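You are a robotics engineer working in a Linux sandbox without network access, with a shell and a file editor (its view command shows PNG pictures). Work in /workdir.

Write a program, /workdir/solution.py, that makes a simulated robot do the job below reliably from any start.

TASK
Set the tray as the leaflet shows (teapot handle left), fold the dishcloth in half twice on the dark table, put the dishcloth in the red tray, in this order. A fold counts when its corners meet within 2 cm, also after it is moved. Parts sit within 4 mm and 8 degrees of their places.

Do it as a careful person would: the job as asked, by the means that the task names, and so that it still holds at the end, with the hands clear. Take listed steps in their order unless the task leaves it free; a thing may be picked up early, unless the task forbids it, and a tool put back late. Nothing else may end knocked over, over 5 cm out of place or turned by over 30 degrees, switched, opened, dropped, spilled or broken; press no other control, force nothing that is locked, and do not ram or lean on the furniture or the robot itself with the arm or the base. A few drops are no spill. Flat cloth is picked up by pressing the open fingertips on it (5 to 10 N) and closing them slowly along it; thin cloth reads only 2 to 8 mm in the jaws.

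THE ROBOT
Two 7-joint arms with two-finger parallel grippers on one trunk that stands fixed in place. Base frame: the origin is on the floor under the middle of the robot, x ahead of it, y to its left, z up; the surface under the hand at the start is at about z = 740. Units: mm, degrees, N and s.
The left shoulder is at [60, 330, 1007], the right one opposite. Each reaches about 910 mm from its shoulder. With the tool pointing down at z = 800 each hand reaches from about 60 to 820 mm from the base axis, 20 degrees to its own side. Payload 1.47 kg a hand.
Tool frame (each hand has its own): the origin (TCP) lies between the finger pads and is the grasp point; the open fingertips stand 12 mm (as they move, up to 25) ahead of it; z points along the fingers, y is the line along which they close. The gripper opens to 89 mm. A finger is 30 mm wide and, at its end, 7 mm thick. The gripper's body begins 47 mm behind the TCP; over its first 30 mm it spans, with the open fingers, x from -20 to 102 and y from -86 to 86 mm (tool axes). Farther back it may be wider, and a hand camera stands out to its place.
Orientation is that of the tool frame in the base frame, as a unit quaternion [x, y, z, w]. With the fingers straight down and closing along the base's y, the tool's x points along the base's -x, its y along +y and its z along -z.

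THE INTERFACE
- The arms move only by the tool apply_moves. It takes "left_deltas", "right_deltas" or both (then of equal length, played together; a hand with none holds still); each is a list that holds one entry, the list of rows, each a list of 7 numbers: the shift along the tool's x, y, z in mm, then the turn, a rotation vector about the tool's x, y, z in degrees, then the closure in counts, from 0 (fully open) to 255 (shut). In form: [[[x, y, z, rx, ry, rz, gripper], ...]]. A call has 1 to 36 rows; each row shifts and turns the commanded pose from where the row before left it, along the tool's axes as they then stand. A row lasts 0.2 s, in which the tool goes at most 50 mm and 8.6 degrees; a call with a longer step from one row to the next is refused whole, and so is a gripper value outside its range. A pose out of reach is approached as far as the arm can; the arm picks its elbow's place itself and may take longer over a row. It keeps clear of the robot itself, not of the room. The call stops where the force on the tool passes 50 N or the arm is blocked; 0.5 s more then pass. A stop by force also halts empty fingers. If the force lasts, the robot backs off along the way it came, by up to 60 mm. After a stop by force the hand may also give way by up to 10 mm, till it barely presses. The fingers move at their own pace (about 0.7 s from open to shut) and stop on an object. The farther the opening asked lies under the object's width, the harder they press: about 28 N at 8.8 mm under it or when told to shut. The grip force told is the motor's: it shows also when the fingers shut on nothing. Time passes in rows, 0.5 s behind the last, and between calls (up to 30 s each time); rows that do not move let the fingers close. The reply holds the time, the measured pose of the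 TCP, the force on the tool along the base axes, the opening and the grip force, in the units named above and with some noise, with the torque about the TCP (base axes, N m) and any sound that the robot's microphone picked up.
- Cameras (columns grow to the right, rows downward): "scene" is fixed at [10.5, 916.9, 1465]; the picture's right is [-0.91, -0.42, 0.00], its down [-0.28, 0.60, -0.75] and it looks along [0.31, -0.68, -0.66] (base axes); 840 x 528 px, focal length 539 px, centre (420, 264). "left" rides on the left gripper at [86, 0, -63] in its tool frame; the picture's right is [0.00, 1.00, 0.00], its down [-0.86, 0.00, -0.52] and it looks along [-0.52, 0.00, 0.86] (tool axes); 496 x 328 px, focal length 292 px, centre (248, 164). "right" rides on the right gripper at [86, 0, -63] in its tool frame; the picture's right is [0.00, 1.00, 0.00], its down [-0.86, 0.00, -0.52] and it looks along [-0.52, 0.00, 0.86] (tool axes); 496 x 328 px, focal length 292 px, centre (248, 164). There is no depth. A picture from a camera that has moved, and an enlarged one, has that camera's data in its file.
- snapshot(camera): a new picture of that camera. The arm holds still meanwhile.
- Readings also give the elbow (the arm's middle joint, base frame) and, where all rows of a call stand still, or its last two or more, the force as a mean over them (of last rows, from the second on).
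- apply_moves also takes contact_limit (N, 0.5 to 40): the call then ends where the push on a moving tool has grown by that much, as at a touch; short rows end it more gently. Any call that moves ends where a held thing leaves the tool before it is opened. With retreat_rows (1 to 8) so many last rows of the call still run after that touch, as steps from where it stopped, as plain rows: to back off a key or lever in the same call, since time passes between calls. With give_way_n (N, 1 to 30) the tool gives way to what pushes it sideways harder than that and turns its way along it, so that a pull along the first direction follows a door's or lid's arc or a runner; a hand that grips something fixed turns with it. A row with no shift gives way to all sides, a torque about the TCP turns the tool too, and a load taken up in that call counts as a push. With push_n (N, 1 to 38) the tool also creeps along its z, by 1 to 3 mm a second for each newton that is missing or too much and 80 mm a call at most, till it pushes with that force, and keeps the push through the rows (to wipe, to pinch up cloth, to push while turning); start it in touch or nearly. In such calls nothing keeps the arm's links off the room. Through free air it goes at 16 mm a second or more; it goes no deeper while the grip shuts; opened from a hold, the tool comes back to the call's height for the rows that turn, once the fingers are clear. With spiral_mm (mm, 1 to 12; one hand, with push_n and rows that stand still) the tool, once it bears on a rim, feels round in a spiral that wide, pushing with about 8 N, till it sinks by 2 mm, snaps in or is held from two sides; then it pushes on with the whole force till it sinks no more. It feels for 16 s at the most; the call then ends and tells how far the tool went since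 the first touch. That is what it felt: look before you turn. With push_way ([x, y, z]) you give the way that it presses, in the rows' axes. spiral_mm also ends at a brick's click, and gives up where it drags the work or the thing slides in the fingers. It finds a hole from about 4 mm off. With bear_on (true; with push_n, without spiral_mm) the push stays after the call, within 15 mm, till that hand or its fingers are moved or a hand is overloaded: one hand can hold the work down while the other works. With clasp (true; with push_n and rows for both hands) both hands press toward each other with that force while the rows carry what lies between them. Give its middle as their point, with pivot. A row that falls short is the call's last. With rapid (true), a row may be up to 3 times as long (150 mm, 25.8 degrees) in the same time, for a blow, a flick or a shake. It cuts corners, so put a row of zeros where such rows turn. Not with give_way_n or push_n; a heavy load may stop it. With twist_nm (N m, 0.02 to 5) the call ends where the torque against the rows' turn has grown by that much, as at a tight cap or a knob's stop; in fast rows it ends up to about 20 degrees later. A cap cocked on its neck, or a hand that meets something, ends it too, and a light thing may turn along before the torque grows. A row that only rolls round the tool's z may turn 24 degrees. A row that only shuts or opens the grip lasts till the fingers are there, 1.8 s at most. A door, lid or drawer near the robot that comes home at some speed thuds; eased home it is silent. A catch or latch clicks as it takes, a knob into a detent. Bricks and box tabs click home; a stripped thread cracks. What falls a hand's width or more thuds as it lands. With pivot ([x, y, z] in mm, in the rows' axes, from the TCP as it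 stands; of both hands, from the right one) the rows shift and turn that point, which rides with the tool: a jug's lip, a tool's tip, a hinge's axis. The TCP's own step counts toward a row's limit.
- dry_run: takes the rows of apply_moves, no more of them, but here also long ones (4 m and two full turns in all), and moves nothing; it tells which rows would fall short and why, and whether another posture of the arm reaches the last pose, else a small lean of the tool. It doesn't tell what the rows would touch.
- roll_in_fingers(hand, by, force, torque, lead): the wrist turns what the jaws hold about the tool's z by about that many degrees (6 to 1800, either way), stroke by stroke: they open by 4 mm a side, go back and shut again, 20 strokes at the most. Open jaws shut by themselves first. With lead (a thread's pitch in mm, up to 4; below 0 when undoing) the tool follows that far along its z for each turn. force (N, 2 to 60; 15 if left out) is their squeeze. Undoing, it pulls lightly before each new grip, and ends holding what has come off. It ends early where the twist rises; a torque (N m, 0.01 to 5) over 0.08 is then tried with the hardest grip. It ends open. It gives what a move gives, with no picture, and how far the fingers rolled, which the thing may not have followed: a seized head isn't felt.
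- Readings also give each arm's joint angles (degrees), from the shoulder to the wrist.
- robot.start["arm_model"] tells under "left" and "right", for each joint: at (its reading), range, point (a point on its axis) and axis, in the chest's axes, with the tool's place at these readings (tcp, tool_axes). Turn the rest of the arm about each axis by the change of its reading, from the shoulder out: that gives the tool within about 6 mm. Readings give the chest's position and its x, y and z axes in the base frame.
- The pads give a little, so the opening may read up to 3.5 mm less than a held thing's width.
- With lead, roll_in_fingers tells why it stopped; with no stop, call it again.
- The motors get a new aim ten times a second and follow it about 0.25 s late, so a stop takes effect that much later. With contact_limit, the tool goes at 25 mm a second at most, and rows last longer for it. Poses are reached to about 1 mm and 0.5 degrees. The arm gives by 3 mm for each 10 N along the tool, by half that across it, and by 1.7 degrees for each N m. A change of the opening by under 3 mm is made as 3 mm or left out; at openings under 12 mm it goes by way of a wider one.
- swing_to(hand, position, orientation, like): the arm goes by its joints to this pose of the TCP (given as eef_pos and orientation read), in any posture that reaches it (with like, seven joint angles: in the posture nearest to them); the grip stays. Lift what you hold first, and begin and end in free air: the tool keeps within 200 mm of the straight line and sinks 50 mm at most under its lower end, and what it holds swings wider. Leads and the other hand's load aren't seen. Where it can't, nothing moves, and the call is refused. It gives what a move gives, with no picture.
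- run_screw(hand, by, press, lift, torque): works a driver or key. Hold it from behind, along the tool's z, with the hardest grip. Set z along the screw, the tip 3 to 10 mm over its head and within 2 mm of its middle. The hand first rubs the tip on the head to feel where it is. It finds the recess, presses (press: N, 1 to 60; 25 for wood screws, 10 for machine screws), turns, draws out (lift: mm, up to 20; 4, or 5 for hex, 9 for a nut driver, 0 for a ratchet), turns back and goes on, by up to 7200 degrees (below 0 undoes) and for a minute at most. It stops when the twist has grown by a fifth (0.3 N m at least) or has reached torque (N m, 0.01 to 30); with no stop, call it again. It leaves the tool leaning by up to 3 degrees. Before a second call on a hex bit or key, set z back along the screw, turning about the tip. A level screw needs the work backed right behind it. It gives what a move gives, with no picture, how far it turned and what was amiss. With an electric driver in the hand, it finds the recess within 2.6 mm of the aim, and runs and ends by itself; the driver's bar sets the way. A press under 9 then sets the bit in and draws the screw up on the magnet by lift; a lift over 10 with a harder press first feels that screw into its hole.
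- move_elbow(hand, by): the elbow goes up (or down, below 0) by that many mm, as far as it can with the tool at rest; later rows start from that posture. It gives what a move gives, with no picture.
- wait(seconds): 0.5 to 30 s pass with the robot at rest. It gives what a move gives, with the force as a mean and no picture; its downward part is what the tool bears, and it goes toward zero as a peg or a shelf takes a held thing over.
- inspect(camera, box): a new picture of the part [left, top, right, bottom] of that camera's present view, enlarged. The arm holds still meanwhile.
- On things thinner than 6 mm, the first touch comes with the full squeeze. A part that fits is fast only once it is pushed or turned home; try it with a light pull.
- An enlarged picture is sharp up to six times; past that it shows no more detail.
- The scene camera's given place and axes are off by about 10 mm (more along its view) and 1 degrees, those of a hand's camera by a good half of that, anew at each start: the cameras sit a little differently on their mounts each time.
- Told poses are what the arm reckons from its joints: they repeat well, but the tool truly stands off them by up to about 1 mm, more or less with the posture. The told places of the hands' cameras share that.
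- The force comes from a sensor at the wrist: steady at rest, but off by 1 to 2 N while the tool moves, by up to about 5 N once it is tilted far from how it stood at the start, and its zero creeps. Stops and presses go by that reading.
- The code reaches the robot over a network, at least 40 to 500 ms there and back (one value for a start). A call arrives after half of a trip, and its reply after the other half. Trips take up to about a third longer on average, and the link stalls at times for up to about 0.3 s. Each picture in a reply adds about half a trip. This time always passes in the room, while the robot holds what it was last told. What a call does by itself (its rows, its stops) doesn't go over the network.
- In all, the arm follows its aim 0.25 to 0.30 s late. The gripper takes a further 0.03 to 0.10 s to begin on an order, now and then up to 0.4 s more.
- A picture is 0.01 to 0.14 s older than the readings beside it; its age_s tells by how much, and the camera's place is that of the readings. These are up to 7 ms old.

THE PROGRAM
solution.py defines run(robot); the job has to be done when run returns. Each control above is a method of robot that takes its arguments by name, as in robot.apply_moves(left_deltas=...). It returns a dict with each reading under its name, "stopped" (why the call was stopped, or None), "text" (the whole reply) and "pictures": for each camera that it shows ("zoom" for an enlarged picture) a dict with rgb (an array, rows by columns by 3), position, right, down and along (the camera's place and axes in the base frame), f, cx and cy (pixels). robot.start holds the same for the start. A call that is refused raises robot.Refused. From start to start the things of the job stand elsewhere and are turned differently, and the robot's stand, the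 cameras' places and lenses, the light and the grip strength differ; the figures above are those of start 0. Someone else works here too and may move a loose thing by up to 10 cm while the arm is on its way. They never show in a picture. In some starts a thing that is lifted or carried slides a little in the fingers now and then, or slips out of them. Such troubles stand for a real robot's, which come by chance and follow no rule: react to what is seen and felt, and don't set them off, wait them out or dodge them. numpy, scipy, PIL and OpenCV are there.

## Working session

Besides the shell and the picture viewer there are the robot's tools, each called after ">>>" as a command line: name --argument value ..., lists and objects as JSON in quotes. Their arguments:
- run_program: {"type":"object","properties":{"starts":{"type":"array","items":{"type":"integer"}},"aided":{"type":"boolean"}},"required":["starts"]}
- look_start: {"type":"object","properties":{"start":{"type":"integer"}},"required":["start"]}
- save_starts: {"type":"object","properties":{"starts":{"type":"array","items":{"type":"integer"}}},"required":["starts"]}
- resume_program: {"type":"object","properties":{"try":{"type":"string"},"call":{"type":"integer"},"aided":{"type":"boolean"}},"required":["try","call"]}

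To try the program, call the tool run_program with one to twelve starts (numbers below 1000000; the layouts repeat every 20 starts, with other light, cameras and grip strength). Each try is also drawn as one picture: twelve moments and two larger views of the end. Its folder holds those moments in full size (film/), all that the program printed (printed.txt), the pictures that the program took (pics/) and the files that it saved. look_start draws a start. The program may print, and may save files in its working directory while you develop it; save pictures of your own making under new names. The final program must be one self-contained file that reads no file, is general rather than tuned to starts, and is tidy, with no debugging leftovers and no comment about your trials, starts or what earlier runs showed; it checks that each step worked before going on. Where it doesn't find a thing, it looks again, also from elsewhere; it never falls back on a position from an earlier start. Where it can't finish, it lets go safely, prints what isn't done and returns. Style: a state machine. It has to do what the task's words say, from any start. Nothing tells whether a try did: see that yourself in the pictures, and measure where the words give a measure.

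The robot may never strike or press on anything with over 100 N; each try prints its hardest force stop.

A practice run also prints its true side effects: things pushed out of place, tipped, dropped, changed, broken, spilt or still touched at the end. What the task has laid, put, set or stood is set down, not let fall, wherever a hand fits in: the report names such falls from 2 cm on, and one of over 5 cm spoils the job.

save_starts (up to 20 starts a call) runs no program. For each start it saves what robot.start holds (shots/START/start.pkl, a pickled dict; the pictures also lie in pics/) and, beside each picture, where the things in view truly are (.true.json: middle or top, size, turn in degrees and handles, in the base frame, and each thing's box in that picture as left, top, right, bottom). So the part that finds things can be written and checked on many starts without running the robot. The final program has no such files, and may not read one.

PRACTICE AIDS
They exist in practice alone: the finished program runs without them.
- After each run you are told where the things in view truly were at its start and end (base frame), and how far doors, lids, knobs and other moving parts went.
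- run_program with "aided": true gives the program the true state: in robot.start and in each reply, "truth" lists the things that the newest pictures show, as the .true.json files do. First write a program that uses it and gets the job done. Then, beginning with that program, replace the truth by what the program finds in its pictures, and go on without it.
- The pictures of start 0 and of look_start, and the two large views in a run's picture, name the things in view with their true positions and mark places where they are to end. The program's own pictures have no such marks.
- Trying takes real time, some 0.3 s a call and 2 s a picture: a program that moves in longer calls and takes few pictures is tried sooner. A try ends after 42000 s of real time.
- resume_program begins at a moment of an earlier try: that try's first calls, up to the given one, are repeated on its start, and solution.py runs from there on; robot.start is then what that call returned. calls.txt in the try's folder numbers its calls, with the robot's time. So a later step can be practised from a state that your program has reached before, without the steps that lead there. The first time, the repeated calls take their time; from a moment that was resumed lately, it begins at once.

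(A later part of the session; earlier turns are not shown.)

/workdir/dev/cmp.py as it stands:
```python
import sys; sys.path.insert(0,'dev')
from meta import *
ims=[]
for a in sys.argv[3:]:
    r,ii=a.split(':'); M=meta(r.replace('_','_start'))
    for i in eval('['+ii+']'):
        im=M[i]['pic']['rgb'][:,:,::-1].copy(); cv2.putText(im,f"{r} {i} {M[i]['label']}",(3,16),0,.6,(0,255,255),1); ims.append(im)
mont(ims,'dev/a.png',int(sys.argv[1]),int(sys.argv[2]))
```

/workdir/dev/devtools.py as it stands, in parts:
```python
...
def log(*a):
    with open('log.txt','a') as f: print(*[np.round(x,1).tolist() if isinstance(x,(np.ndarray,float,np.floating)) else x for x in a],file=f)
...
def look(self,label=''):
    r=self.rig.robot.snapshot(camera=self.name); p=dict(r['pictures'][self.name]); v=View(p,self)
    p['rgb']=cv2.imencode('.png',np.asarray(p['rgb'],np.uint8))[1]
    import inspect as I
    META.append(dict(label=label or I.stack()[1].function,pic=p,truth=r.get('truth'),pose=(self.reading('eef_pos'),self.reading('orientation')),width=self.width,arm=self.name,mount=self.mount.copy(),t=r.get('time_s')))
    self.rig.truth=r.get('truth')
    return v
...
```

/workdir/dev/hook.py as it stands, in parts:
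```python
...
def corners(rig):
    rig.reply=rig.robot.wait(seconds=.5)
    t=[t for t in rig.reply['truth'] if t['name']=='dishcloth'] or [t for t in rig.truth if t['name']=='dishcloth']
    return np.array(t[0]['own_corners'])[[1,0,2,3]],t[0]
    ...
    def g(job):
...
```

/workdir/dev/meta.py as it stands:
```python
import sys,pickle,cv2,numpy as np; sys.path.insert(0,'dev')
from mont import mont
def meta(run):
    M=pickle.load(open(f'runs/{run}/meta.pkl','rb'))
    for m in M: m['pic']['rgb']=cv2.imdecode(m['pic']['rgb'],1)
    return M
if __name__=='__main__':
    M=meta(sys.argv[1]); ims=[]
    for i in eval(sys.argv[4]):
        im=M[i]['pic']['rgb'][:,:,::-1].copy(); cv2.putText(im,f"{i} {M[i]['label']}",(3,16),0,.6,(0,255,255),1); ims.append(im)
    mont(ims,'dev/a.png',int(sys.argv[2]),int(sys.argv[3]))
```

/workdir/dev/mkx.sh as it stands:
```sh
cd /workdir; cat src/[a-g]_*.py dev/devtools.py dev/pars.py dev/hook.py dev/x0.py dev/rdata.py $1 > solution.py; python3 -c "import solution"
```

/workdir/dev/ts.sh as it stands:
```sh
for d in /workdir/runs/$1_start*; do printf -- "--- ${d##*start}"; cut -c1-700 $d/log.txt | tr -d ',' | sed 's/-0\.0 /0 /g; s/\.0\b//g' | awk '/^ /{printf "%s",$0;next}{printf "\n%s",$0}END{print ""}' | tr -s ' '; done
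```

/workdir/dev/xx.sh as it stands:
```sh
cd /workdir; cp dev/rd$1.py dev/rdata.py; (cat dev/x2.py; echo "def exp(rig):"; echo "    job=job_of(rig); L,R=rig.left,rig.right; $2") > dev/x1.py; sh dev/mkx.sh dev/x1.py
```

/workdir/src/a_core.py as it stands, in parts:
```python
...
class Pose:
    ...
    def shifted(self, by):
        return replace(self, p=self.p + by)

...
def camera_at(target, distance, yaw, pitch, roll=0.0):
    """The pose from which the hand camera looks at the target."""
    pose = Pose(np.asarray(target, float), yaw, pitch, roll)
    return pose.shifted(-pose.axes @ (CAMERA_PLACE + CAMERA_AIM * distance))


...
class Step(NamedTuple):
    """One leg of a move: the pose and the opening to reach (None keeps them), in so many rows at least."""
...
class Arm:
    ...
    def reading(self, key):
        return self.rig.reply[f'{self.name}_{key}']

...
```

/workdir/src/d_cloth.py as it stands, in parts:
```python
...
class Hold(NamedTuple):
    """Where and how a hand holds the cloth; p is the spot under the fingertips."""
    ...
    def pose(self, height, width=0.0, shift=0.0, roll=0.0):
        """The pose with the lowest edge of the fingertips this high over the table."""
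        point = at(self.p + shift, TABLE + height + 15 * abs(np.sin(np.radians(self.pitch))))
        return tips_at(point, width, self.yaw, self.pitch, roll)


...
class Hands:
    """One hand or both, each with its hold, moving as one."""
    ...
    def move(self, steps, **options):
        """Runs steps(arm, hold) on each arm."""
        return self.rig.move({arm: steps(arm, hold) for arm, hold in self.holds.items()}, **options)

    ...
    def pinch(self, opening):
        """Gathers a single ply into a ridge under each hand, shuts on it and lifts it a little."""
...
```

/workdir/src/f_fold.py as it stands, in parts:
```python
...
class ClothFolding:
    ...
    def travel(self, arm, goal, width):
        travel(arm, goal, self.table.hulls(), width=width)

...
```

View /workdir/runs/089_start157/film/10_528s.png

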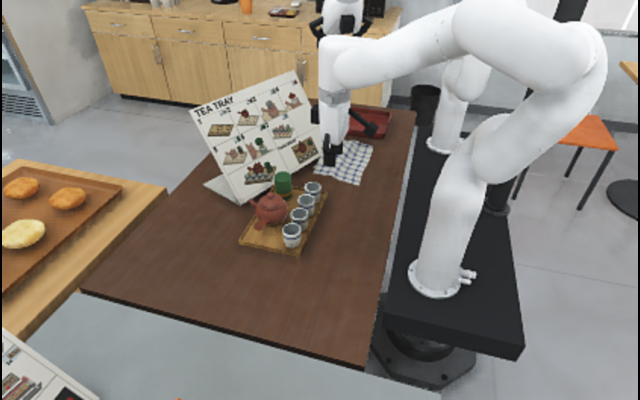

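```bash
cd /workdir && awk '$2>405 && $2<430' runs/089_start157/calls.txt | cut -c1-22 | tr '\n' ';'; python3 dev/mkr.py 089_157; cp dev/rdata.py dev/rd157.py; cat >> dev/x2.py <<'E'
def leaf(rig,tag):
    c,_=corners(rig); rig.right.look(); t=[t for t in rig.truth if 'leaflet' in t['name']]; log(tag,t and (t[0]['centre'],t[0]['yaw'],t[0]['tilt']),c[2:,0],np.array(rig.left.reading('force')),np.array(rig.right.reading('force')))
def unhook(job):
    rig=job.rig; L,R=rig.left,rig.right; p=np.array([600.,-105,741])
    R.move(Step(camera_at(p,170,0,-20).shifted(Z*100),89),camera_at(p,170,0,-20),hold=2); leaf(rig,'a')
    R.move(Step(camera_at(p,150,90,5).shifted(Z*60),89),camera_at(p-Y*15,150,90,5),hold=2); leaf(rig,'b')
    h=Hold(np.array([285.,-100,740]),90); job.travel(L,h.pose(80,46),46); H=Hands(rig,{L:h}); H.pinch(46); leaf(rig,'pinch')
    L.move(h.pose(20,0,-X*15),pace=5,hold=2); leaf(rig,'pull')
    L.move(h.pose(20,0,-X*40),pace=45,hold=2); leaf(rig,'jerk')
E
sh dev/xx.sh 157 "unhook(job)"
```

```text
225 408.6 s apply_move;226 408.8 s snapshot;227 413.4 s apply_move;228 413.5 s snapshot;229 418.0 s apply_move;230 418.2 s snapshot;231 422.2 s apply_move;232 426.0 s apply_move;233 426.2 s snapshot;234 427.8 s apply_move;235 429.8 s apply_move;
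```

>>> resume_program --try "089_start157" --call 230 --aided true

```text
start 157: the program ran to its end; ended at 445 s after 11 calls; force stops 0; side effects: tea set leaflet is still touched; picture: runs/090_start157/film.png
truly, at the start (base frame, mm): clay teapot middle [320.0, 373.0, 772.0], turned 178.0 degrees; tea strainer middle [251.0, 240.0, 758.0], turned 31.0 degrees; teapot lid middle [259.0, 61.0, 756.0], turned 88.0 degrees; green tea caddy middle [299.0, 145.0, 775.0], turned 61.0 degrees; caddy lid middle [342.0, 68.0, 750.0], turned 90.0 degrees; tasting cup middle [366.0, 506.0, 765.0], turned -35.0 degrees; tasting cup middle [478.0, 514.0, 765.0], turned -155.0 degrees; tasting cup middle [459.0, 422.0, 765.0], turned -156.0 degrees; tasting cup middle [706.0, 375.0, 765.0], turned 77.0 degrees; dishcloth middle [437.0, -129.0, 741.0], its own corners [[260.0, 13.0, 741.0], [261.0, -261.0, 741.0], [605.0, -265.0, 741.0], [603.0, 9.0, 742.0]], 100% lying open; dark table top [530.0, 0.0, 740.0], turned -90.0 degrees; towel basket top [400.0, -400.0, 745.0], turned -90.0 degrees; tea tray leaflet middle [718.0, 90.0, 873.0], turned -96.0 degrees; bamboo tea tray middle [485.0, 225.0, 748.0], turned -90.0 degrees; red tray middle [400.0, -400.0, 755.0], turned -90.0 degrees
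truly, at the end (base frame, mm): clay teapot middle [531.0, 273.0, 780.0], turned -179.0 degrees; teapot lid middle [519.0, 245.0, 823.0], turned 167.0 degrees; green tea caddy middle [526.0, 137.0, 783.0], turned 62.0 degrees; caddy lid middle [527.0, 137.0, 814.0], turned 96.0 degrees; tasting cup middle [433.0, 192.0, 773.0], turned -165.0 degrees; tasting cup middle [433.0, 256.0, 773.0], turned -45.0 degrees; tasting cup middle [434.0, 128.0, 773.0], turned 164.0 degrees; tasting cup middle [432.0, 321.0, 773.0], turned 67.0 degrees; dishcloth middle [445.0, -130.0, 741.0], its own corners [[270.0, 14.0, 741.0], [268.0, -258.0, 741.0], [611.0, -267.0, 741.0], [613.0, 6.0, 742.0]], 100% lying open; dark table top [530.0, 0.0, 740.0], turned -90.0 degrees; tea tray leaflet middle [725.0, 89.0, 873.0], turned -95.0 degrees; bamboo tea tray middle [485.0, 225.0, 748.0], turned -90.0 degrees; red tray middle [400.0, -400.0, 755.0], turned -90.0 degrees
```

```bash
cd /workdir && sh dev/ts.sh 090; python3 dev/cmp.py 3 400 090_157:1,2,5
```

```text
--- 157
a ([718 90 873] -96 0) [605 603] [0.7 0.1 0.1] [0.1 -0.1 -0.1]
b ([725 89 873] -95 0) [611 613] [0.5 0 0.1] [-2.4 0 3.5]
STOP 444.8 the move fell short [('left' [327 56 899] [18 -13 27 141 8 50 -23])] ['left hand out of reach approached as far as the arm can: row 14 (row 14: the arm would meet the other arm; short by 14 mm and 2 degrees)']
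Traceback (most recent call last): File "solution.py" line 1832 in run try: exp(rig) ~~~^^^^^ File "solution.py" line 1929 in exp job=job_of(rig); LR=rig.leftrig.right; unhook(job) ~~~~~~^^^^^ File "solution.py" line 1925 in unhook h=Hold(np.array([285.-100740])90); job.travel(Lh.pose(8046)46); H=Hands(rig{L:h}); H.pinch(46); leaf(rig'pinch') ~~~~~~~~~~^^^^^^^^^^^^^^^^^^^^ File "solution.py" line 1431 in travel travel(arm goal self.table.hulls() width=width) ~~~~~~^^^^^^^^^^^^^^^^^^^^^^^^^^^^^^^^^^^^^^^^^^^^ File "solution.py" line 503 in travel arm.must(ends[0] *[Step(q width) for q in arm.route(*ends)] goal pace=40 hold=1) ~~~~~~~~^^^^^^^^^^^^^^^^^^^^^^^^^^^^^^^^^^^^^^^^^^^^^^^^^^^^^^^^^^^^^^^^^^^^^^^^^^^^^ File "solution.py" line 184 in must self.rig.must({self: steps} **options) ~~~~~~~~~~~~~^^^^^^^^^^^^^^^^^^^^^^^^^^ File "solution.py" line 256 in must raise Trouble(f'a move did not get through ({stop})')
<run_path>.Trouble: a move did not get through (the move fell short)
Traceback (most recent call last):
  File "/workdir/dev/cmp.py", line 7, in <module>
    im=M[i]['pic']['rgb'][:,:,::-1].copy(); cv2.putText(im,f"{r} {i} {M[i]['label']}",(3,16),0,.6,(0,255,255),1); ims.append(im)
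       ~^^^
IndexError: list index out of range
```

View /workdir/dev/a.png

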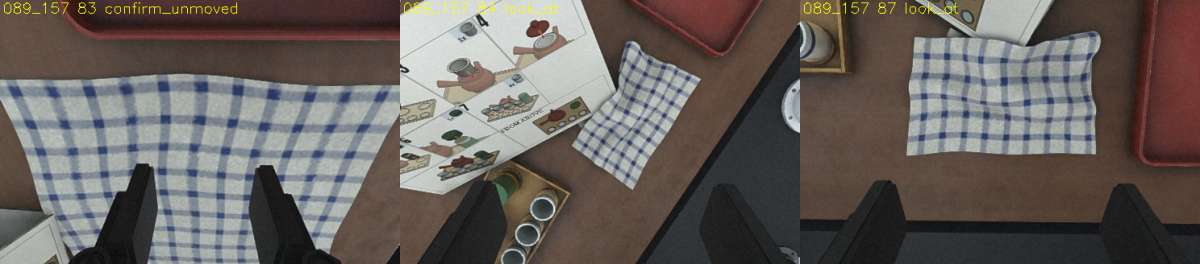

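```bash
cd /workdir && python3 dev/cmp.py 2 496 090_157:1,2
```

```text
(no output)
```

View /workdir/dev/a.png

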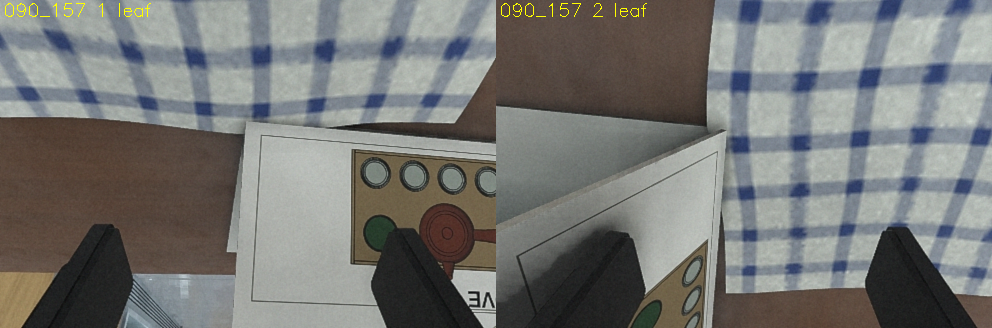

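```bash
cd /workdir && cat >> dev/x2.py <<'E'
def unhook(job):
    rig=job.rig; L,R=rig.left,rig.right; g=Hold(np.array([584.,-108,740]),174,8)
    job.travel(R,g.pose(60),0); R.move(g.pose(4),pace=8,hold=2); leaf(rig,'a')
    h=Hold(np.array([300.,-30,740]),90); job.travel(L,h.pose(80,46),46); H=Hands(rig,{L:h}); H.pinch(46); leaf(rig,'pinch')
    for k in (15,30,45): log(L.move(h.pose(25,0,-X*k),pace=3,contact_limit=12)); leaf(rig,'pull')
E
sh dev/xx.sh 157 "unhook(job)"
```

```text
(no output)
```

>>> resume_program --try "089_start157" --call 230 --aided true

```text
start 157: the program ran to its end; ended at 458 s after 23 calls; force stops 0; side effects: tea set leaflet is still touched; tasting towel is still touched; picture: runs/091_start157/film.png
truly, at the start (base frame, mm): clay teapot middle [320.0, 373.0, 772.0], turned 178.0 degrees; tea strainer middle [251.0, 240.0, 758.0], turned 31.0 degrees; teapot lid middle [259.0, 61.0, 756.0], turned 88.0 degrees; green tea caddy middle [299.0, 145.0, 775.0], turned 61.0 degrees; caddy lid middle [342.0, 68.0, 750.0], turned 90.0 degrees; tasting cup middle [366.0, 506.0, 765.0], turned -35.0 degrees; tasting cup middle [478.0, 514.0, 765.0], turned -155.0 degrees; tasting cup middle [459.0, 422.0, 765.0], turned -156.0 degrees; tasting cup middle [706.0, 375.0, 765.0], turned 77.0 degrees; dishcloth middle [437.0, -129.0, 741.0], its own corners [[260.0, 13.0, 741.0], [261.0, -261.0, 741.0], [605.0, -265.0, 741.0], [603.0, 9.0, 742.0]], 100% lying open; dark table top [530.0, 0.0, 740.0], turned -90.0 degrees; towel basket top [400.0, -400.0, 745.0], turned -90.0 degrees; tea tray leaflet middle [718.0, 90.0, 873.0], turned -96.0 degrees; bamboo tea tray middle [485.0, 225.0, 748.0], turned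 -90.0 degrees; red tray middle [400.0, -400.0, 755.0], turned -90.0 degrees
truly, at the end (base frame, mm): clay teapot middle [531.0, 273.0, 780.0], turned -179.0 degrees; teapot lid middle [519.0, 245.0, 823.0], turned 167.0 degrees; green tea caddy middle [526.0, 137.0, 783.0], turned 62.0 degrees; caddy lid middle [527.0, 137.0, 814.0], turned 96.0 degrees; tasting cup middle [433.0, 192.0, 773.0], turned -165.0 degrees; tasting cup middle [433.0, 256.0, 773.0], turned -45.0 degrees; tasting cup middle [434.0, 128.0, 773.0], turned 164.0 degrees; tasting cup middle [432.0, 321.0, 773.0], turned 67.0 degrees; dishcloth middle [384.0, -112.0, 744.0], its own corners [[248.0, 14.0, 751.0], [226.0, -250.0, 741.0], [563.0, -229.0, 741.0], [523.0, 35.0, 742.0]], 92% lying open; dark table top [530.0, 0.0, 740.0], turned -90.0 degrees; towel basket top [400.0, -400.0, 745.0], turned -90.0 degrees; tea tray leaflet middle [721.0, 90.0, 873.0], turned -95.0 degrees; red tray middle [400.0, -400.0, 755.0], turned -90.0 degrees; bamboo tea tray middle [485.0, 225.0, 748.0], turned -90.0 degrees
```

```bash
cd /workdir && sh dev/ts.sh 091 | cut -c1-200; python3 dev/cmp.py 3 400 091_157:1,3,5
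```

```text
--- 157
a ([721 90 873] -95 0) [605 605] [0.4 -0.1 0.2] [-1.4 -0.1 1.5]
pinch ([721 90 873] -95 0) [588 553] [0.5 0 0.2] [-0.4 -0.3 0.1]
None
pull ([721 90 873] -95 0) [584 553] [0.7 0.2 0.1] [-0.1 -0.4 0.3]
None
pull ([721 90 873] -95 0) [573 540] [0.8 0 0.2] [-0.1 -0.3 0.3]
None
pull ([721 90 873] -95 0) [563 523] [0.7 0.2 0] [-0.3 -0.4 0.3]
```

View /workdir/dev/a.png

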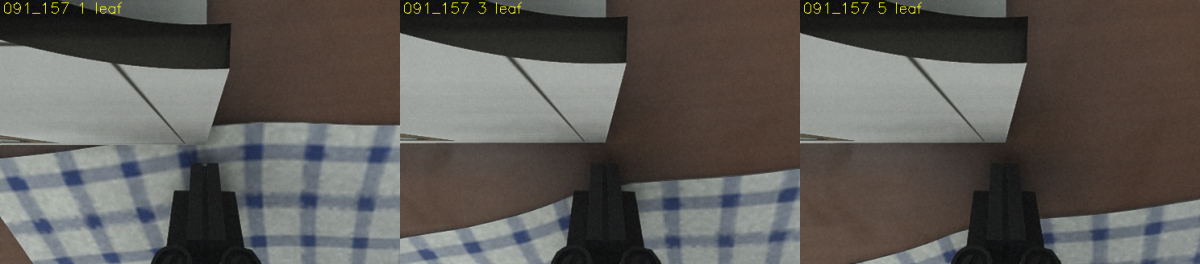

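```bash
cd /workdir; wc -l src/*.py; cat src/a_core.py src/b_things.py
```

```text
  358 src/a_core.py
  180 src/b_things.py
  218 src/c_sight.py
  276 src/d_cloth.py
  363 src/e_tea.py
  280 src/f_fold.py
   30 src/g_run.py
 1705 total
"""Sets the tea tray, folds the dishcloth twice and lays it in the red tray.

Lengths are in mm and angles in degrees, in the robot's base frame.
"""
from collections import Counter
from contextlib import suppress
from dataclasses import dataclass, replace
from typing import NamedTuple

import cv2
import numpy as np
from scipy.ndimage import gaussian_filter1d, maximum_filter1d
from scipy.optimize import least_squares
from scipy.sparse.csgraph import connected_components
from scipy.spatial.distance import cdist
from scipy.spatial.transform import Rotation

TABLE = 740.0
X, Y, Z = np.eye(3)


class Trouble(Exception):
    """A step did not go as it should. The remedy, if there is one at hand, is the state to go on with."""

    def __init__(self, what, remedy=None):
        super().__init__(what)
        self.remedy = remedy


# ---------------------------------------------------------------- geometry

def way(angle):
    """The level unit vector at this angle from the base's x axis."""
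    a = np.radians(angle)
    return np.stack([np.cos(a), np.sin(a), 0 * a], -1)


def heading(v):
    return float(np.degrees(np.arctan2(v[1], v[0])))


def wrap(angle):
    return (angle + 180) % 360 - 180


def at(p, z):
    return np.array([p[0], p[1], z], float)


def apart(p, q):
    """The level distance between two points."""
    return float(np.hypot(p[0] - q[0], p[1] - q[1]))


def turned(points, angle):
    return Rotation.from_euler('z', angle, degrees=True).apply(points)


@dataclass(frozen=True)
class Pose:
    """A pose of the tool. With all angles zero it points down, its camera toward the robot."""
    p: np.ndarray
    yaw: float
    pitch: float = 0.0
    roll: float = 0.0

    DOWN = np.diag([-1.0, 1.0, -1.0])

    @classmethod
    def read(cls, position, quaternion):
        turn = Rotation.from_matrix(Rotation.from_quat(quaternion).as_matrix() @ cls.DOWN)
        return cls(np.array(position, float), *turn.as_euler('ZYX', degrees=True))

    @property
    def axes(self):
        return Rotation.from_euler('ZYX', [self.yaw, self.pitch, self.roll], degrees=True).as_matrix() @ self.DOWN

    def shifted(self, by):
        return replace(self, p=self.p + by)

    def raised_to(self, z):
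        return replace(self, p=at(self.p, z))

    def rolled(self, by):
        return replace(self, roll=self.roll + by)

    def to_base(self, points):
        return np.asarray(points) @ self.axes.T + self.p


# ---------------------------------------------------------------- the hand

CAMERA_PLACE = np.array([86.0, 0.0, -63.0])
CAMERA_AIM = np.array([-0.385, 0.0, 0.923])     # toward the middle of what the fingers leave in sight
OPEN = 89.0


def fingertip(width):
    """How far the fingertips stand ahead of the TCP at this opening."""
    return float(np.interp(width, [0, 8, 19, 37, 54, 72, 89], [24.8, 25.5, 25.7, 24.8, 22.7, 18.7, 12.7]))


def tips_at(point, width, yaw, pitch=0.0, roll=0.0):
    """The pose that brings the middle of the fingertips to this point."""
    pose = Pose(np.asarray(point, float), yaw, pitch, roll)
    return pose.shifted(-pose.axes[:, 2] * fingertip(width))


def camera_at(target, distance, yaw, pitch, roll=0.0):
    """The pose from which the hand camera looks at the target."""
    pose = Pose(np.asarray(target, float), yaw, pitch, roll)
    return pose.shifted(-pose.axes @ (CAMERA_PLACE + CAMERA_AIM * distance))


def finger_points(width):
    """Points on the outside of the finger on the tool's +y side."""
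    return np.array([(x, width / 2 + y, fingertip(width) - back)
                     for back, thick in ((0, 8), (18, 17), (38, 30), (55, 40))
                     for x in (-15, 0, 15) for y in (0, thick)], float)


def hand_points(width):
    """Points on the outside of fingers, gripper body, camera and wrist, in the tool frame."""
    finger = finger_points(width)
    body = [(x, y, z) for z in (-47, -90) for x in np.linspace(-30, 102, 5) for y in np.linspace(-86, 86, 7)
            if abs(y) < 60 or x < 40]
    wrist = [65 * way(a) + z * Z for a in range(0, 360, 45) for z in (-130, -190, -250)]
    return np.vstack([finger, finger * [1, -1, 1], body, wrist])


class Step(NamedTuple):
    """One leg of a move: the pose and the opening to reach (None keeps them), in so many rows at least."""
    pose: Pose = None
    width: float = None
    rows: int = 1


class Arm:
    """One arm: its readings, its reach and the correction of its camera's mount."""

    def __init__(self, rig, name, shoulder, rest, rest_joints):
        self.rig, self.name = rig, name
        self.shoulder, self.rest, self.rest_joints = np.array(shoulder, float), rest, rest_joints
        self.asked = OPEN
        self.mount, self.calibrated = np.zeros(6), False

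    def reading(self, key):
        return self.rig.reply[f'{self.name}_{key}']

    @property
    def pose(self):
        return Pose.read(self.reading('eef_pos'), self.reading('orientation'))

    @property
    def width(self):
        return self.reading('gripper_width')

    def polar(self, pose):
        """Bearing and distance of the wrist from the shoulder, and the hand's turn against the bearing."""
        wrist = pose.p - 247 * pose.axes[:, 2] - self.shoulder
        return heading(wrist), float(np.hypot(*wrist[:2])), (pose.yaw - heading(wrist)) % 360

    def reaches(self, pose):
        _, radius, turn = self.polar(pose)
        rise = pose.p[2] - 247 * pose.axes[2, 2] - self.shoulder[2]
        return radius > 170 and 232 < np.hypot(radius, rise) < 685 and 30 <= turn <= 330

    def between(self, start, end, share):
        """The pose part way along a straight move; the wrist never turns through its stop."""
        (a, _, turn_a), (b, _, turn_b) = self.polar(start), self.polar(end)
        return Pose(start.p + (end.p - start.p) * share, start.yaw + (b + turn_b - a - turn_a) * share,
                    start.pitch + (end.pitch - start.pitch) * share, start.roll + (end.roll - start.roll) * share)

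    def route(self, start, end, legs=6):
        """Poses from start to end that keep the wrist away from the shoulder's axis."""
        poses = [self.between(start, end, k / legs) for k in range(1, legs)]
        least = min(245, self.polar(start)[1], self.polar(end)[1])
        return [q.shifted(way(self.polar(q)[0]) * max(0, least - self.polar(q)[1])) for q in poses] + [end]

    def move(self, *steps, **options):
        return self.rig.move({self: steps}, **options)

    def must(self, *steps, **options):
        self.rig.must({self: steps}, **options)

    def settle(self, pose):
        """Takes out what is left of the error at the end of a move."""
        for _ in range(2):
            if np.linalg.norm(self.pose.p - pose.p) > 0.5:
                self.move(pose, hold=1)

    def vantage(self, target, distance, yaw):
        """The pose in reach from which the camera looks most squarely down on the target."""
        leans = sorted(((p, r) for p in range(-24, 25, 8) for r in range(-32, 33, 8)), key=lambda v: np.hypot(*v))
        for turn in (0, 30, -30, 60, -60):
            for pitch, roll in leans:
                pose = camera_at(target, distance, yaw + turn, 23 + pitch, roll)
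                if self.reaches(pose):
                    return pose
        return None

    def go_to_rest(self):
        """Swings the empty hand, from free air, into the rest posture."""
        robot = self.rig.robot
        try:
            self.rig.reply = robot.swing_to(hand=self.name, position=self.rest.p.tolist(), like=self.rest_joints,
                                            orientation=Rotation.from_matrix(self.rest.axes).as_quat().tolist())
        except robot.Refused:
            self.move(*self.route(self.pose, self.rest))

    def look(self):
        reply = self.rig.robot.snapshot(camera=self.name)
        return View(reply['pictures'][self.name], self)


class Rig:
    """Both arms, and the moves that they make."""

    def __init__(self, robot):
        self.robot, self.reply = robot, robot.start
        self.left = Arm(self, 'left', (60, 330, 1007), Pose(np.array([420.0, 420, 1020]), 180),
                        [-14, -21, 0, 129, 0, 72, -14])
        self.right = Arm(self, 'right', (60, -330, 1007), Pose(np.array([400.0, -520, 1020]), 150),
                         [-29, -17, 0, 126, 0, 71, 1])

    def rest(self):
        for arm in (self.right, self.left):
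            arm.go_to_rest()

    def move(self, paths, pace=45.0, hold=0, **options):
        """Runs the arms' steps side by side, pace mm a row. Returns why the move stopped, if it did."""
        paths = {arm: [s if isinstance(s, Step) else Step(s) for s in steps] for arm, steps in paths.items()}
        poses = {arm: arm.pose for arm in paths}
        rows = {arm: [] for arm in paths}
        for steps in zip(*paths.values()):
            count = max(self._rows_needed(arm, poses[arm], step, pace) for arm, step in zip(paths, steps))
            for arm, step in zip(paths, steps):
                rows[arm] += self._rows(arm, poses[arm], step, count)
                poses[arm] = step.pose or poses[arm]
                arm.asked = arm.asked if step.width is None else step.width
        for arm in paths:
            rows[arm] += self._rows(arm, poses[arm], Step(), hold)
        for first in range(0, len(rows[arm]), 36):
            self.reply = self.robot.apply_moves(
                **{f'{arm.name}_deltas': [rows[arm][first:first + 36]] for arm in paths}, **options)
            if self.reply['stopped']:
                return self.reply['stopped']
        if 'push_n' not in options and any(np.linalg.norm(arm.pose.p - poses[arm].p) > 12 for arm in paths):
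            return 'the move fell short'
        return None

    def must(self, paths, **options):
        """A move that has to run to its end."""
        stop = self.move(paths, **options)
        if stop:
            raise Trouble(f'a move did not get through ({stop})')

    @staticmethod
    def _rows_needed(arm, start, step, pace):
        end = arm.between(start, step.pose or start, 1)
        turn = np.hypot(end.yaw - start.yaw, abs(end.pitch - start.pitch) + abs(end.roll - start.roll))
        return int(max(step.rows, np.ceil(np.linalg.norm(end.p - start.p) / pace), np.ceil(turn / 8)))

    @staticmethod
    def _rows(arm, start, step, count):
        rows, last = [], start
        for k in range(1, count + 1):
            pose = arm.between(start, step.pose or start, k / count)
            width = arm.asked if step.width is None else arm.asked + (step.width - arm.asked) * k / count
            turn = Rotation.from_matrix(last.axes.T @ pose.axes).as_rotvec(degrees=True)
            closure = float(np.clip((OPEN - width) * 255 / OPEN, 0, 255))
            rows.append([*((pose.p - last.p) @ last.axes).tolist(), *turn.tolist(), closure])
            last = pose
        return rows


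# ---------------------------------------------------------------- pictures

class View:
    """A picture of a hand camera, with the means to measure in it."""

    def __init__(self, picture, arm):
        self.arm, self.pose, self.width = arm, arm.pose, arm.width
        self.rgb = np.asarray(picture['rgb'], np.float32)
        self.told_place = np.array(picture['position'], float)
        self.told_axes = np.array([picture['right'], picture['down'], picture['along']], float)
        self.f, self.centre = picture['f'], np.array([picture['cx'] - 0.5, picture['cy'] - 0.5])
        self.clear = np.ones(self.rgb.shape[:2], np.uint8)
        for side in (1, -1):
            finger = self.project(self.pose.to_base(finger_points(self.width) * [1, side, 1]))
            cv2.fillConvexPoly(self.clear, cv2.convexHull(finger.astype(np.int32)), 0)
        self.clear = cv2.erode(self.clear, np.ones((9, 9), np.uint8))

    def camera(self, mount=None):
        mount = self.arm.mount if mount is None else mount
        return (self.told_place + mount[:3] @ self.told_axes,
                Rotation.from_rotvec(mount[3:], degrees=True).as_matrix().T @ self.told_axes)

    def project(self, points):
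        place, axes = self.camera()
        q = (np.asarray(points) - place) @ axes.T
        return q[..., :2] / np.maximum(q[..., 2:], 1) * self.f + self.centre

    def onto(self, pixels, z, mount=None):
        """Where the rays of these pixels meet the level z."""
        place, axes = self.camera(mount)
        rays = (np.asarray(pixels) - self.centre) / self.f @ axes[:2] + axes[2]
        return place + rays * ((z - place[2]) / rays[..., 2])[..., None]

    def colours(self, points):
        """The colours seen at a grid of points, and which of the points are in sight."""
        pixels = self.project(points).astype(np.float32)
        return (cv2.remap(self.rgb, pixels, None, cv2.INTER_LINEAR, borderMode=cv2.BORDER_REPLICATE),
                cv2.remap(self.clear, pixels, None, cv2.INTER_NEAREST) > 0)


class Plan:
    """A view redrawn from above, true to scale at the level of its centre. Rows run along x, columns along y."""

    def __init__(self, view, centre, half, scale=1.0):
        self.origin, self.scale = np.asarray(centre, float) - [half, half, 0], scale
        count = int(2 * half / scale) + 1
        self.rgb, self.seen = view.colours(self.place(np.indices((count, count)).transpose(1, 2, 0)))

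    def place(self, cells):
        return self.origin + np.asarray(cells) @ np.eye(2, 3) * self.scale

    def cell(self, points):
        return np.rint((np.asarray(points) - self.origin)[..., :2] / self.scale).astype(int)

    def blur(self, image, size):
        return cv2.GaussianBlur(np.asarray(image, np.float32), (0, 0), size / self.scale)

    def disc(self, radius):
        size = 2 * int(radius / self.scale) + 1
        return cv2.getStructuringElement(cv2.MORPH_ELLIPSE, (size, size))

    def peaks(self, image, least, spacing):
        """The cells where the image has a peak higher than least."""
        return np.argwhere((image >= cv2.dilate(image, self.disc(spacing))) & (image > least))


def calibrate(arm, sightings):
    """Fits the camera's mount so that all views agree.

    A sighting is a view with the ids, pixels and height of some marks.
    """
    ids = np.concatenate([s[1] for s in sightings])
    count = np.maximum(np.bincount(ids), 1)

    def misfit(mount):
        spots = np.vstack([view.onto(pixels, z, mount) for view, _, pixels, z in sightings])
        return np.concatenate([spots[:, k] - (np.bincount(ids, spots[:, k]) / count)[ids] for k in (0, 1)]
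                              + [mount[:3] * 0.03, mount[3:] * 0.35])

    fit = least_squares(misfit, arm.mount, loss='soft_l1', f_scale=0.4)
    if np.median(abs(fit.fun)) < 0.4 and abs(fit.x[:3]).max() < 40 and abs(fit.x[3:]).max() < 4:
        arm.mount, arm.calibrated = fit.x, True


# ---------------------------------------------------------------- the tea things

RED, GREEN, BLUE = np.eye(3)


class Rim(NamedTuple):
    """A level circle that the cameras measure."""
    height: float       # above the foot
    edges: tuple        # radius of each edge, and +1 or -1 as it gets lighter or darker outward
    tone: np.ndarray    # the colour in which the edges show
    face: float         # a radius at which the thing's own colour shows


@dataclass(frozen=True, eq=False)
class Kind:
    """The shape of a round part. Heights count from its foot."""
    name: str
    colour: str
    width: float        # across the place where it is gripped
    grip: float         # height of the fingertips in that grip
    rim: Rim
    hull: tuple         # upright cylinders (x, y, radius, top) that enclose it

    @property
    def top(self):
        return max(c[3] for c in self.hull)


TEAPOT = Kind('teapot', 'red', 68.6, 56.5, Rim(64, ((27.4, 1),), RED, 31), (
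    (0, 0, 46, 44), (0, 0, 40, 52), (0, 0, 34.3, 64),
    (55, 0, 10, 51), (70, 0, 11, 57), (85, 0, 13, 64), (0, -50, 9, 50), (0, -63, 8, 61)))
STRAINER = Kind('strainer', 'white', 59, 30, Rim(36, ((23.9, 1), (29.5, -1)), BLUE, 27), ((0, 0, 29.5, 36),))
TEAPOT_LID = Kind('teapot lid', 'red', 18, 17, Rim(9.5, ((29.5, -1),), RED, 22), ((0, 0, 29.5, 12), (0, 0, 9, 32)))
CADDY = Kind('caddy', 'green', 50.5, 48, Rim(70, ((20.0, 1),), BLUE, 10), ((0, 0, 25.5, 70),))
CADDY_LID = Kind('caddy lid', 'green', 52, 5, Rim(20, ((25.5, -1),), GREEN - RED / 2, 15), ((0, 0, 26, 20),))
CUP = Kind('cup', 'white', 48.5, 32, Rim(50, ((21.3, 1), (24.5, -1)), BLUE, 23), ((0, 0, 24.5, 50),))
TEA_SET = {TEAPOT: 1, STRAINER: 1, TEAPOT_LID: 1, CADDY: 1, CADDY_LID: 1, CUP: 4}

HEADROOM = 15.0     # how high over the table and the things on it a part is carried
TRAY_HALF = np.array([87.0, 135.0])
TRAY_FLOOR, RING_TOP = TABLE + 8, TABLE + 12.4
RINGS = np.array([(34, 20, 34.2), (40, -88.2, 28.7),                    # x, y and radius on the tray
                  (-52.3, 96, 23.7), (-52.3, 32, 23.7), (-52.3, -32, 23.7), (-52.3, -96, 23.7)])


@dataclass(eq=False)
class Part:
    """A part where it stands; turn is the heading of the teapot's handle."""
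    kind: Kind
    foot: np.ndarray
    turn: float = 0.0
    placed: bool = False

    def hull(self):
        hull = np.array(self.kind.hull, float)
        centres = turned(hull[:, :3] * [1, 1, 0], self.turn) + self.foot
        return np.c_[centres[:, :2], hull[:, 2], hull[:, 3] + self.foot[2]]

    def underside(self):
        """Points that bound the part from below while it is carried."""
        return np.array([at(c, self.foot[2]) + c[2] * way(a) for c in self.hull() for a in range(0, 360, 30)])


@dataclass
class Tray:
    centre: np.ndarray
    turn: float = 0.0

    def ring(self, index):
        return self.centre + turned(at(RINGS[index], RING_TOP - TABLE), self.turn)

    def hull(self):
        spots = [(x, y, 0) for x in np.linspace(-79, 79, 10) for y in np.linspace(-127, 127, 15)]
        return np.array([(x, y, 10, TABLE + 16) for x, y, _ in turned(spots, self.turn) + self.centre])


def clearance(points, hulls):
    """The least gap between the points and the upright cylinders."""
    beside = np.linalg.norm(points[:, None, :2] - hulls[:, :2], axis=2) - hulls[:, 2]
    return float(np.maximum(beside, points[:, None, 2] - hulls[:, 3]).min())


def opening_for(kind):
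    return min(kind.width + 16, 84)


def hand_gap(pose, width, hulls):
    """The room round a hand at this pose; the fingers may come nearer to things than the rest."""
    points = pose.to_base(hand_points(width))
    fingers = 2 * len(finger_points(width))
    return min(clearance(points[:fingers], hulls), clearance(points[fingers:], hulls) / 2,
               (points[fingers:, 2].min() - TABLE) / 2)


def grasp_pose(part, yaw, pitch):
    return tips_at(part.foot + Z * part.kind.grip, part.kind.width, yaw, pitch)


class Grasp(NamedTuple):
    """The hand's yaws for taking a part and for setting it down, and its pitch."""
    take: float
    put: float
    pitch: float


def plan_grasp(arm, part, goal, hulls):
    """The grasp with the most room round the hand, where the part stands and where it is to stand."""
    def merit(thing, yaw, pitch, width):
        pose = grasp_pose(thing, yaw, pitch)
        if not (arm.reaches(pose) and arm.reaches(pose.shifted(Z * 90))):
            return -1e3
        return min(hand_gap(pose, width, hulls), 14) - abs(arm.polar(pose)[2] - 180) / 100

    if part.kind is TEAPOT:
        offsets = [side + skew for side in (90, 270) for skew in range(-30, 31, 15)]
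        takes, puts = np.add(offsets, part.turn), np.add(offsets, goal.turn)
    else:
        takes = puts = np.arange(0, 360, 10.0)
    best = None
    for pitch in (0, 10, -10, 20, -20, 30):
        take = np.array([merit(part, yaw, pitch, opening_for(part.kind)) for yaw in takes])
        put = np.array([merit(goal, yaw, pitch, part.kind.width + 8) for yaw in puts])
        score = np.minimum.outer(take, put) + np.add.outer(take, put) / 4 - abs(pitch) / 3
        if part.kind is TEAPOT:
            score = np.where(np.eye(len(takes)), score, -1e4)
        i, j = np.unravel_index(score.argmax(), score.shape)
        if best is None or score[i, j] > best[0]:
            best = score[i, j], min(take[i], put[j]), takes[i], puts[j], pitch
        if best[0] > 18 - (abs(pitch) + 10) / 3:
            break
    if best[1] < -3:
        raise Trouble(f'there is no room or reach to move the {part.kind.name}')
    return Grasp(*best[2:])


def travel(arm, goal, hulls, width):
    """Takes the empty hand up, across and down to the goal."""
    start, points = arm.pose, hand_points(max(arm.width, width))
    for height in np.arange(min(start.p[2], goal.p[2]), TABLE + 340, 15).tolist() + [TABLE + 340]:
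        ends = [q.raised_to(max(height, q.p[2])) for q in (start, goal)]
        if all(clearance(q.to_base(points), hulls) > 18 for q in arm.route(*ends, 18)[:-1]):
            break
    arm.must(ends[0], *[Step(q, width) for q in arm.route(*ends)], goal, pace=40, hold=1)


def convey(arm, load, goal, hulls):
    """Carries a part to the goal, round things rather than over them, so that it never hangs higher than it must."""
    start = arm.pose
    points = np.vstack([hand_points(arm.width), (load.underside() - start.p) @ start.axes])
    lowest = start.p[2] - load.foot[2] + TABLE + HEADROOM
    direct = [q.raised_to(lowest) for q in [start] + arm.route(start, goal, int(apart(start.p, goal.p) / 16) + 4)]
    aside = way(heading(goal.p - start.p) + 90)

    def lift(pose):
        spots = pose.to_base(points)
        over = cdist(spots[:, :2], hulls[:, :2]) < hulls[:, 2] + 10
        return ((hulls[:, 3] + HEADROOM - spots[:, 2:]) * over).max()

    def detour(where, by):
        bends = np.interp(np.linspace(0, 1, len(direct)), [0, where - 0.1, where + 0.1, 1], [0, by, by, 0])
        poses = [q.shifted(aside * bend) for q, bend in zip(direct, bends)]
        if by and not all(arm.reaches(q) and arm.polar(q)[1] > 220 for q in poses[1:-1]):
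            return np.inf, poses
        lifts = maximum_filter1d([lift(q) for q in poses], 3)
        legs = np.linalg.norm(np.diff([q.p for q in poses], axis=0), axis=1)
        return legs @ (15 + np.minimum(lifts[1:], 50)) ** 2, [q.shifted(Z * up) for q, up in zip(poses, lifts)]

    ways = [detour(0.5, 0)] + [detour(where, by) for where in (0.3, 0.5, 0.7) for by in (-120, -75, -35, 35, 75, 120)]
    arm.must(*min(ways, key=lambda w: w[0])[1], goal, pace=20, hold=1)


def look_at(arm, target, distance, yaw, hulls):
    """A picture of the target from above, or None where the arm has no such pose."""
    pose = arm.vantage(target, distance, yaw)
    if pose is None or clearance(pose.to_base(hand_points(OPEN)), hulls) < 20:
        return None
    travel(arm, pose, hulls, OPEN)
    return arm.look()
```

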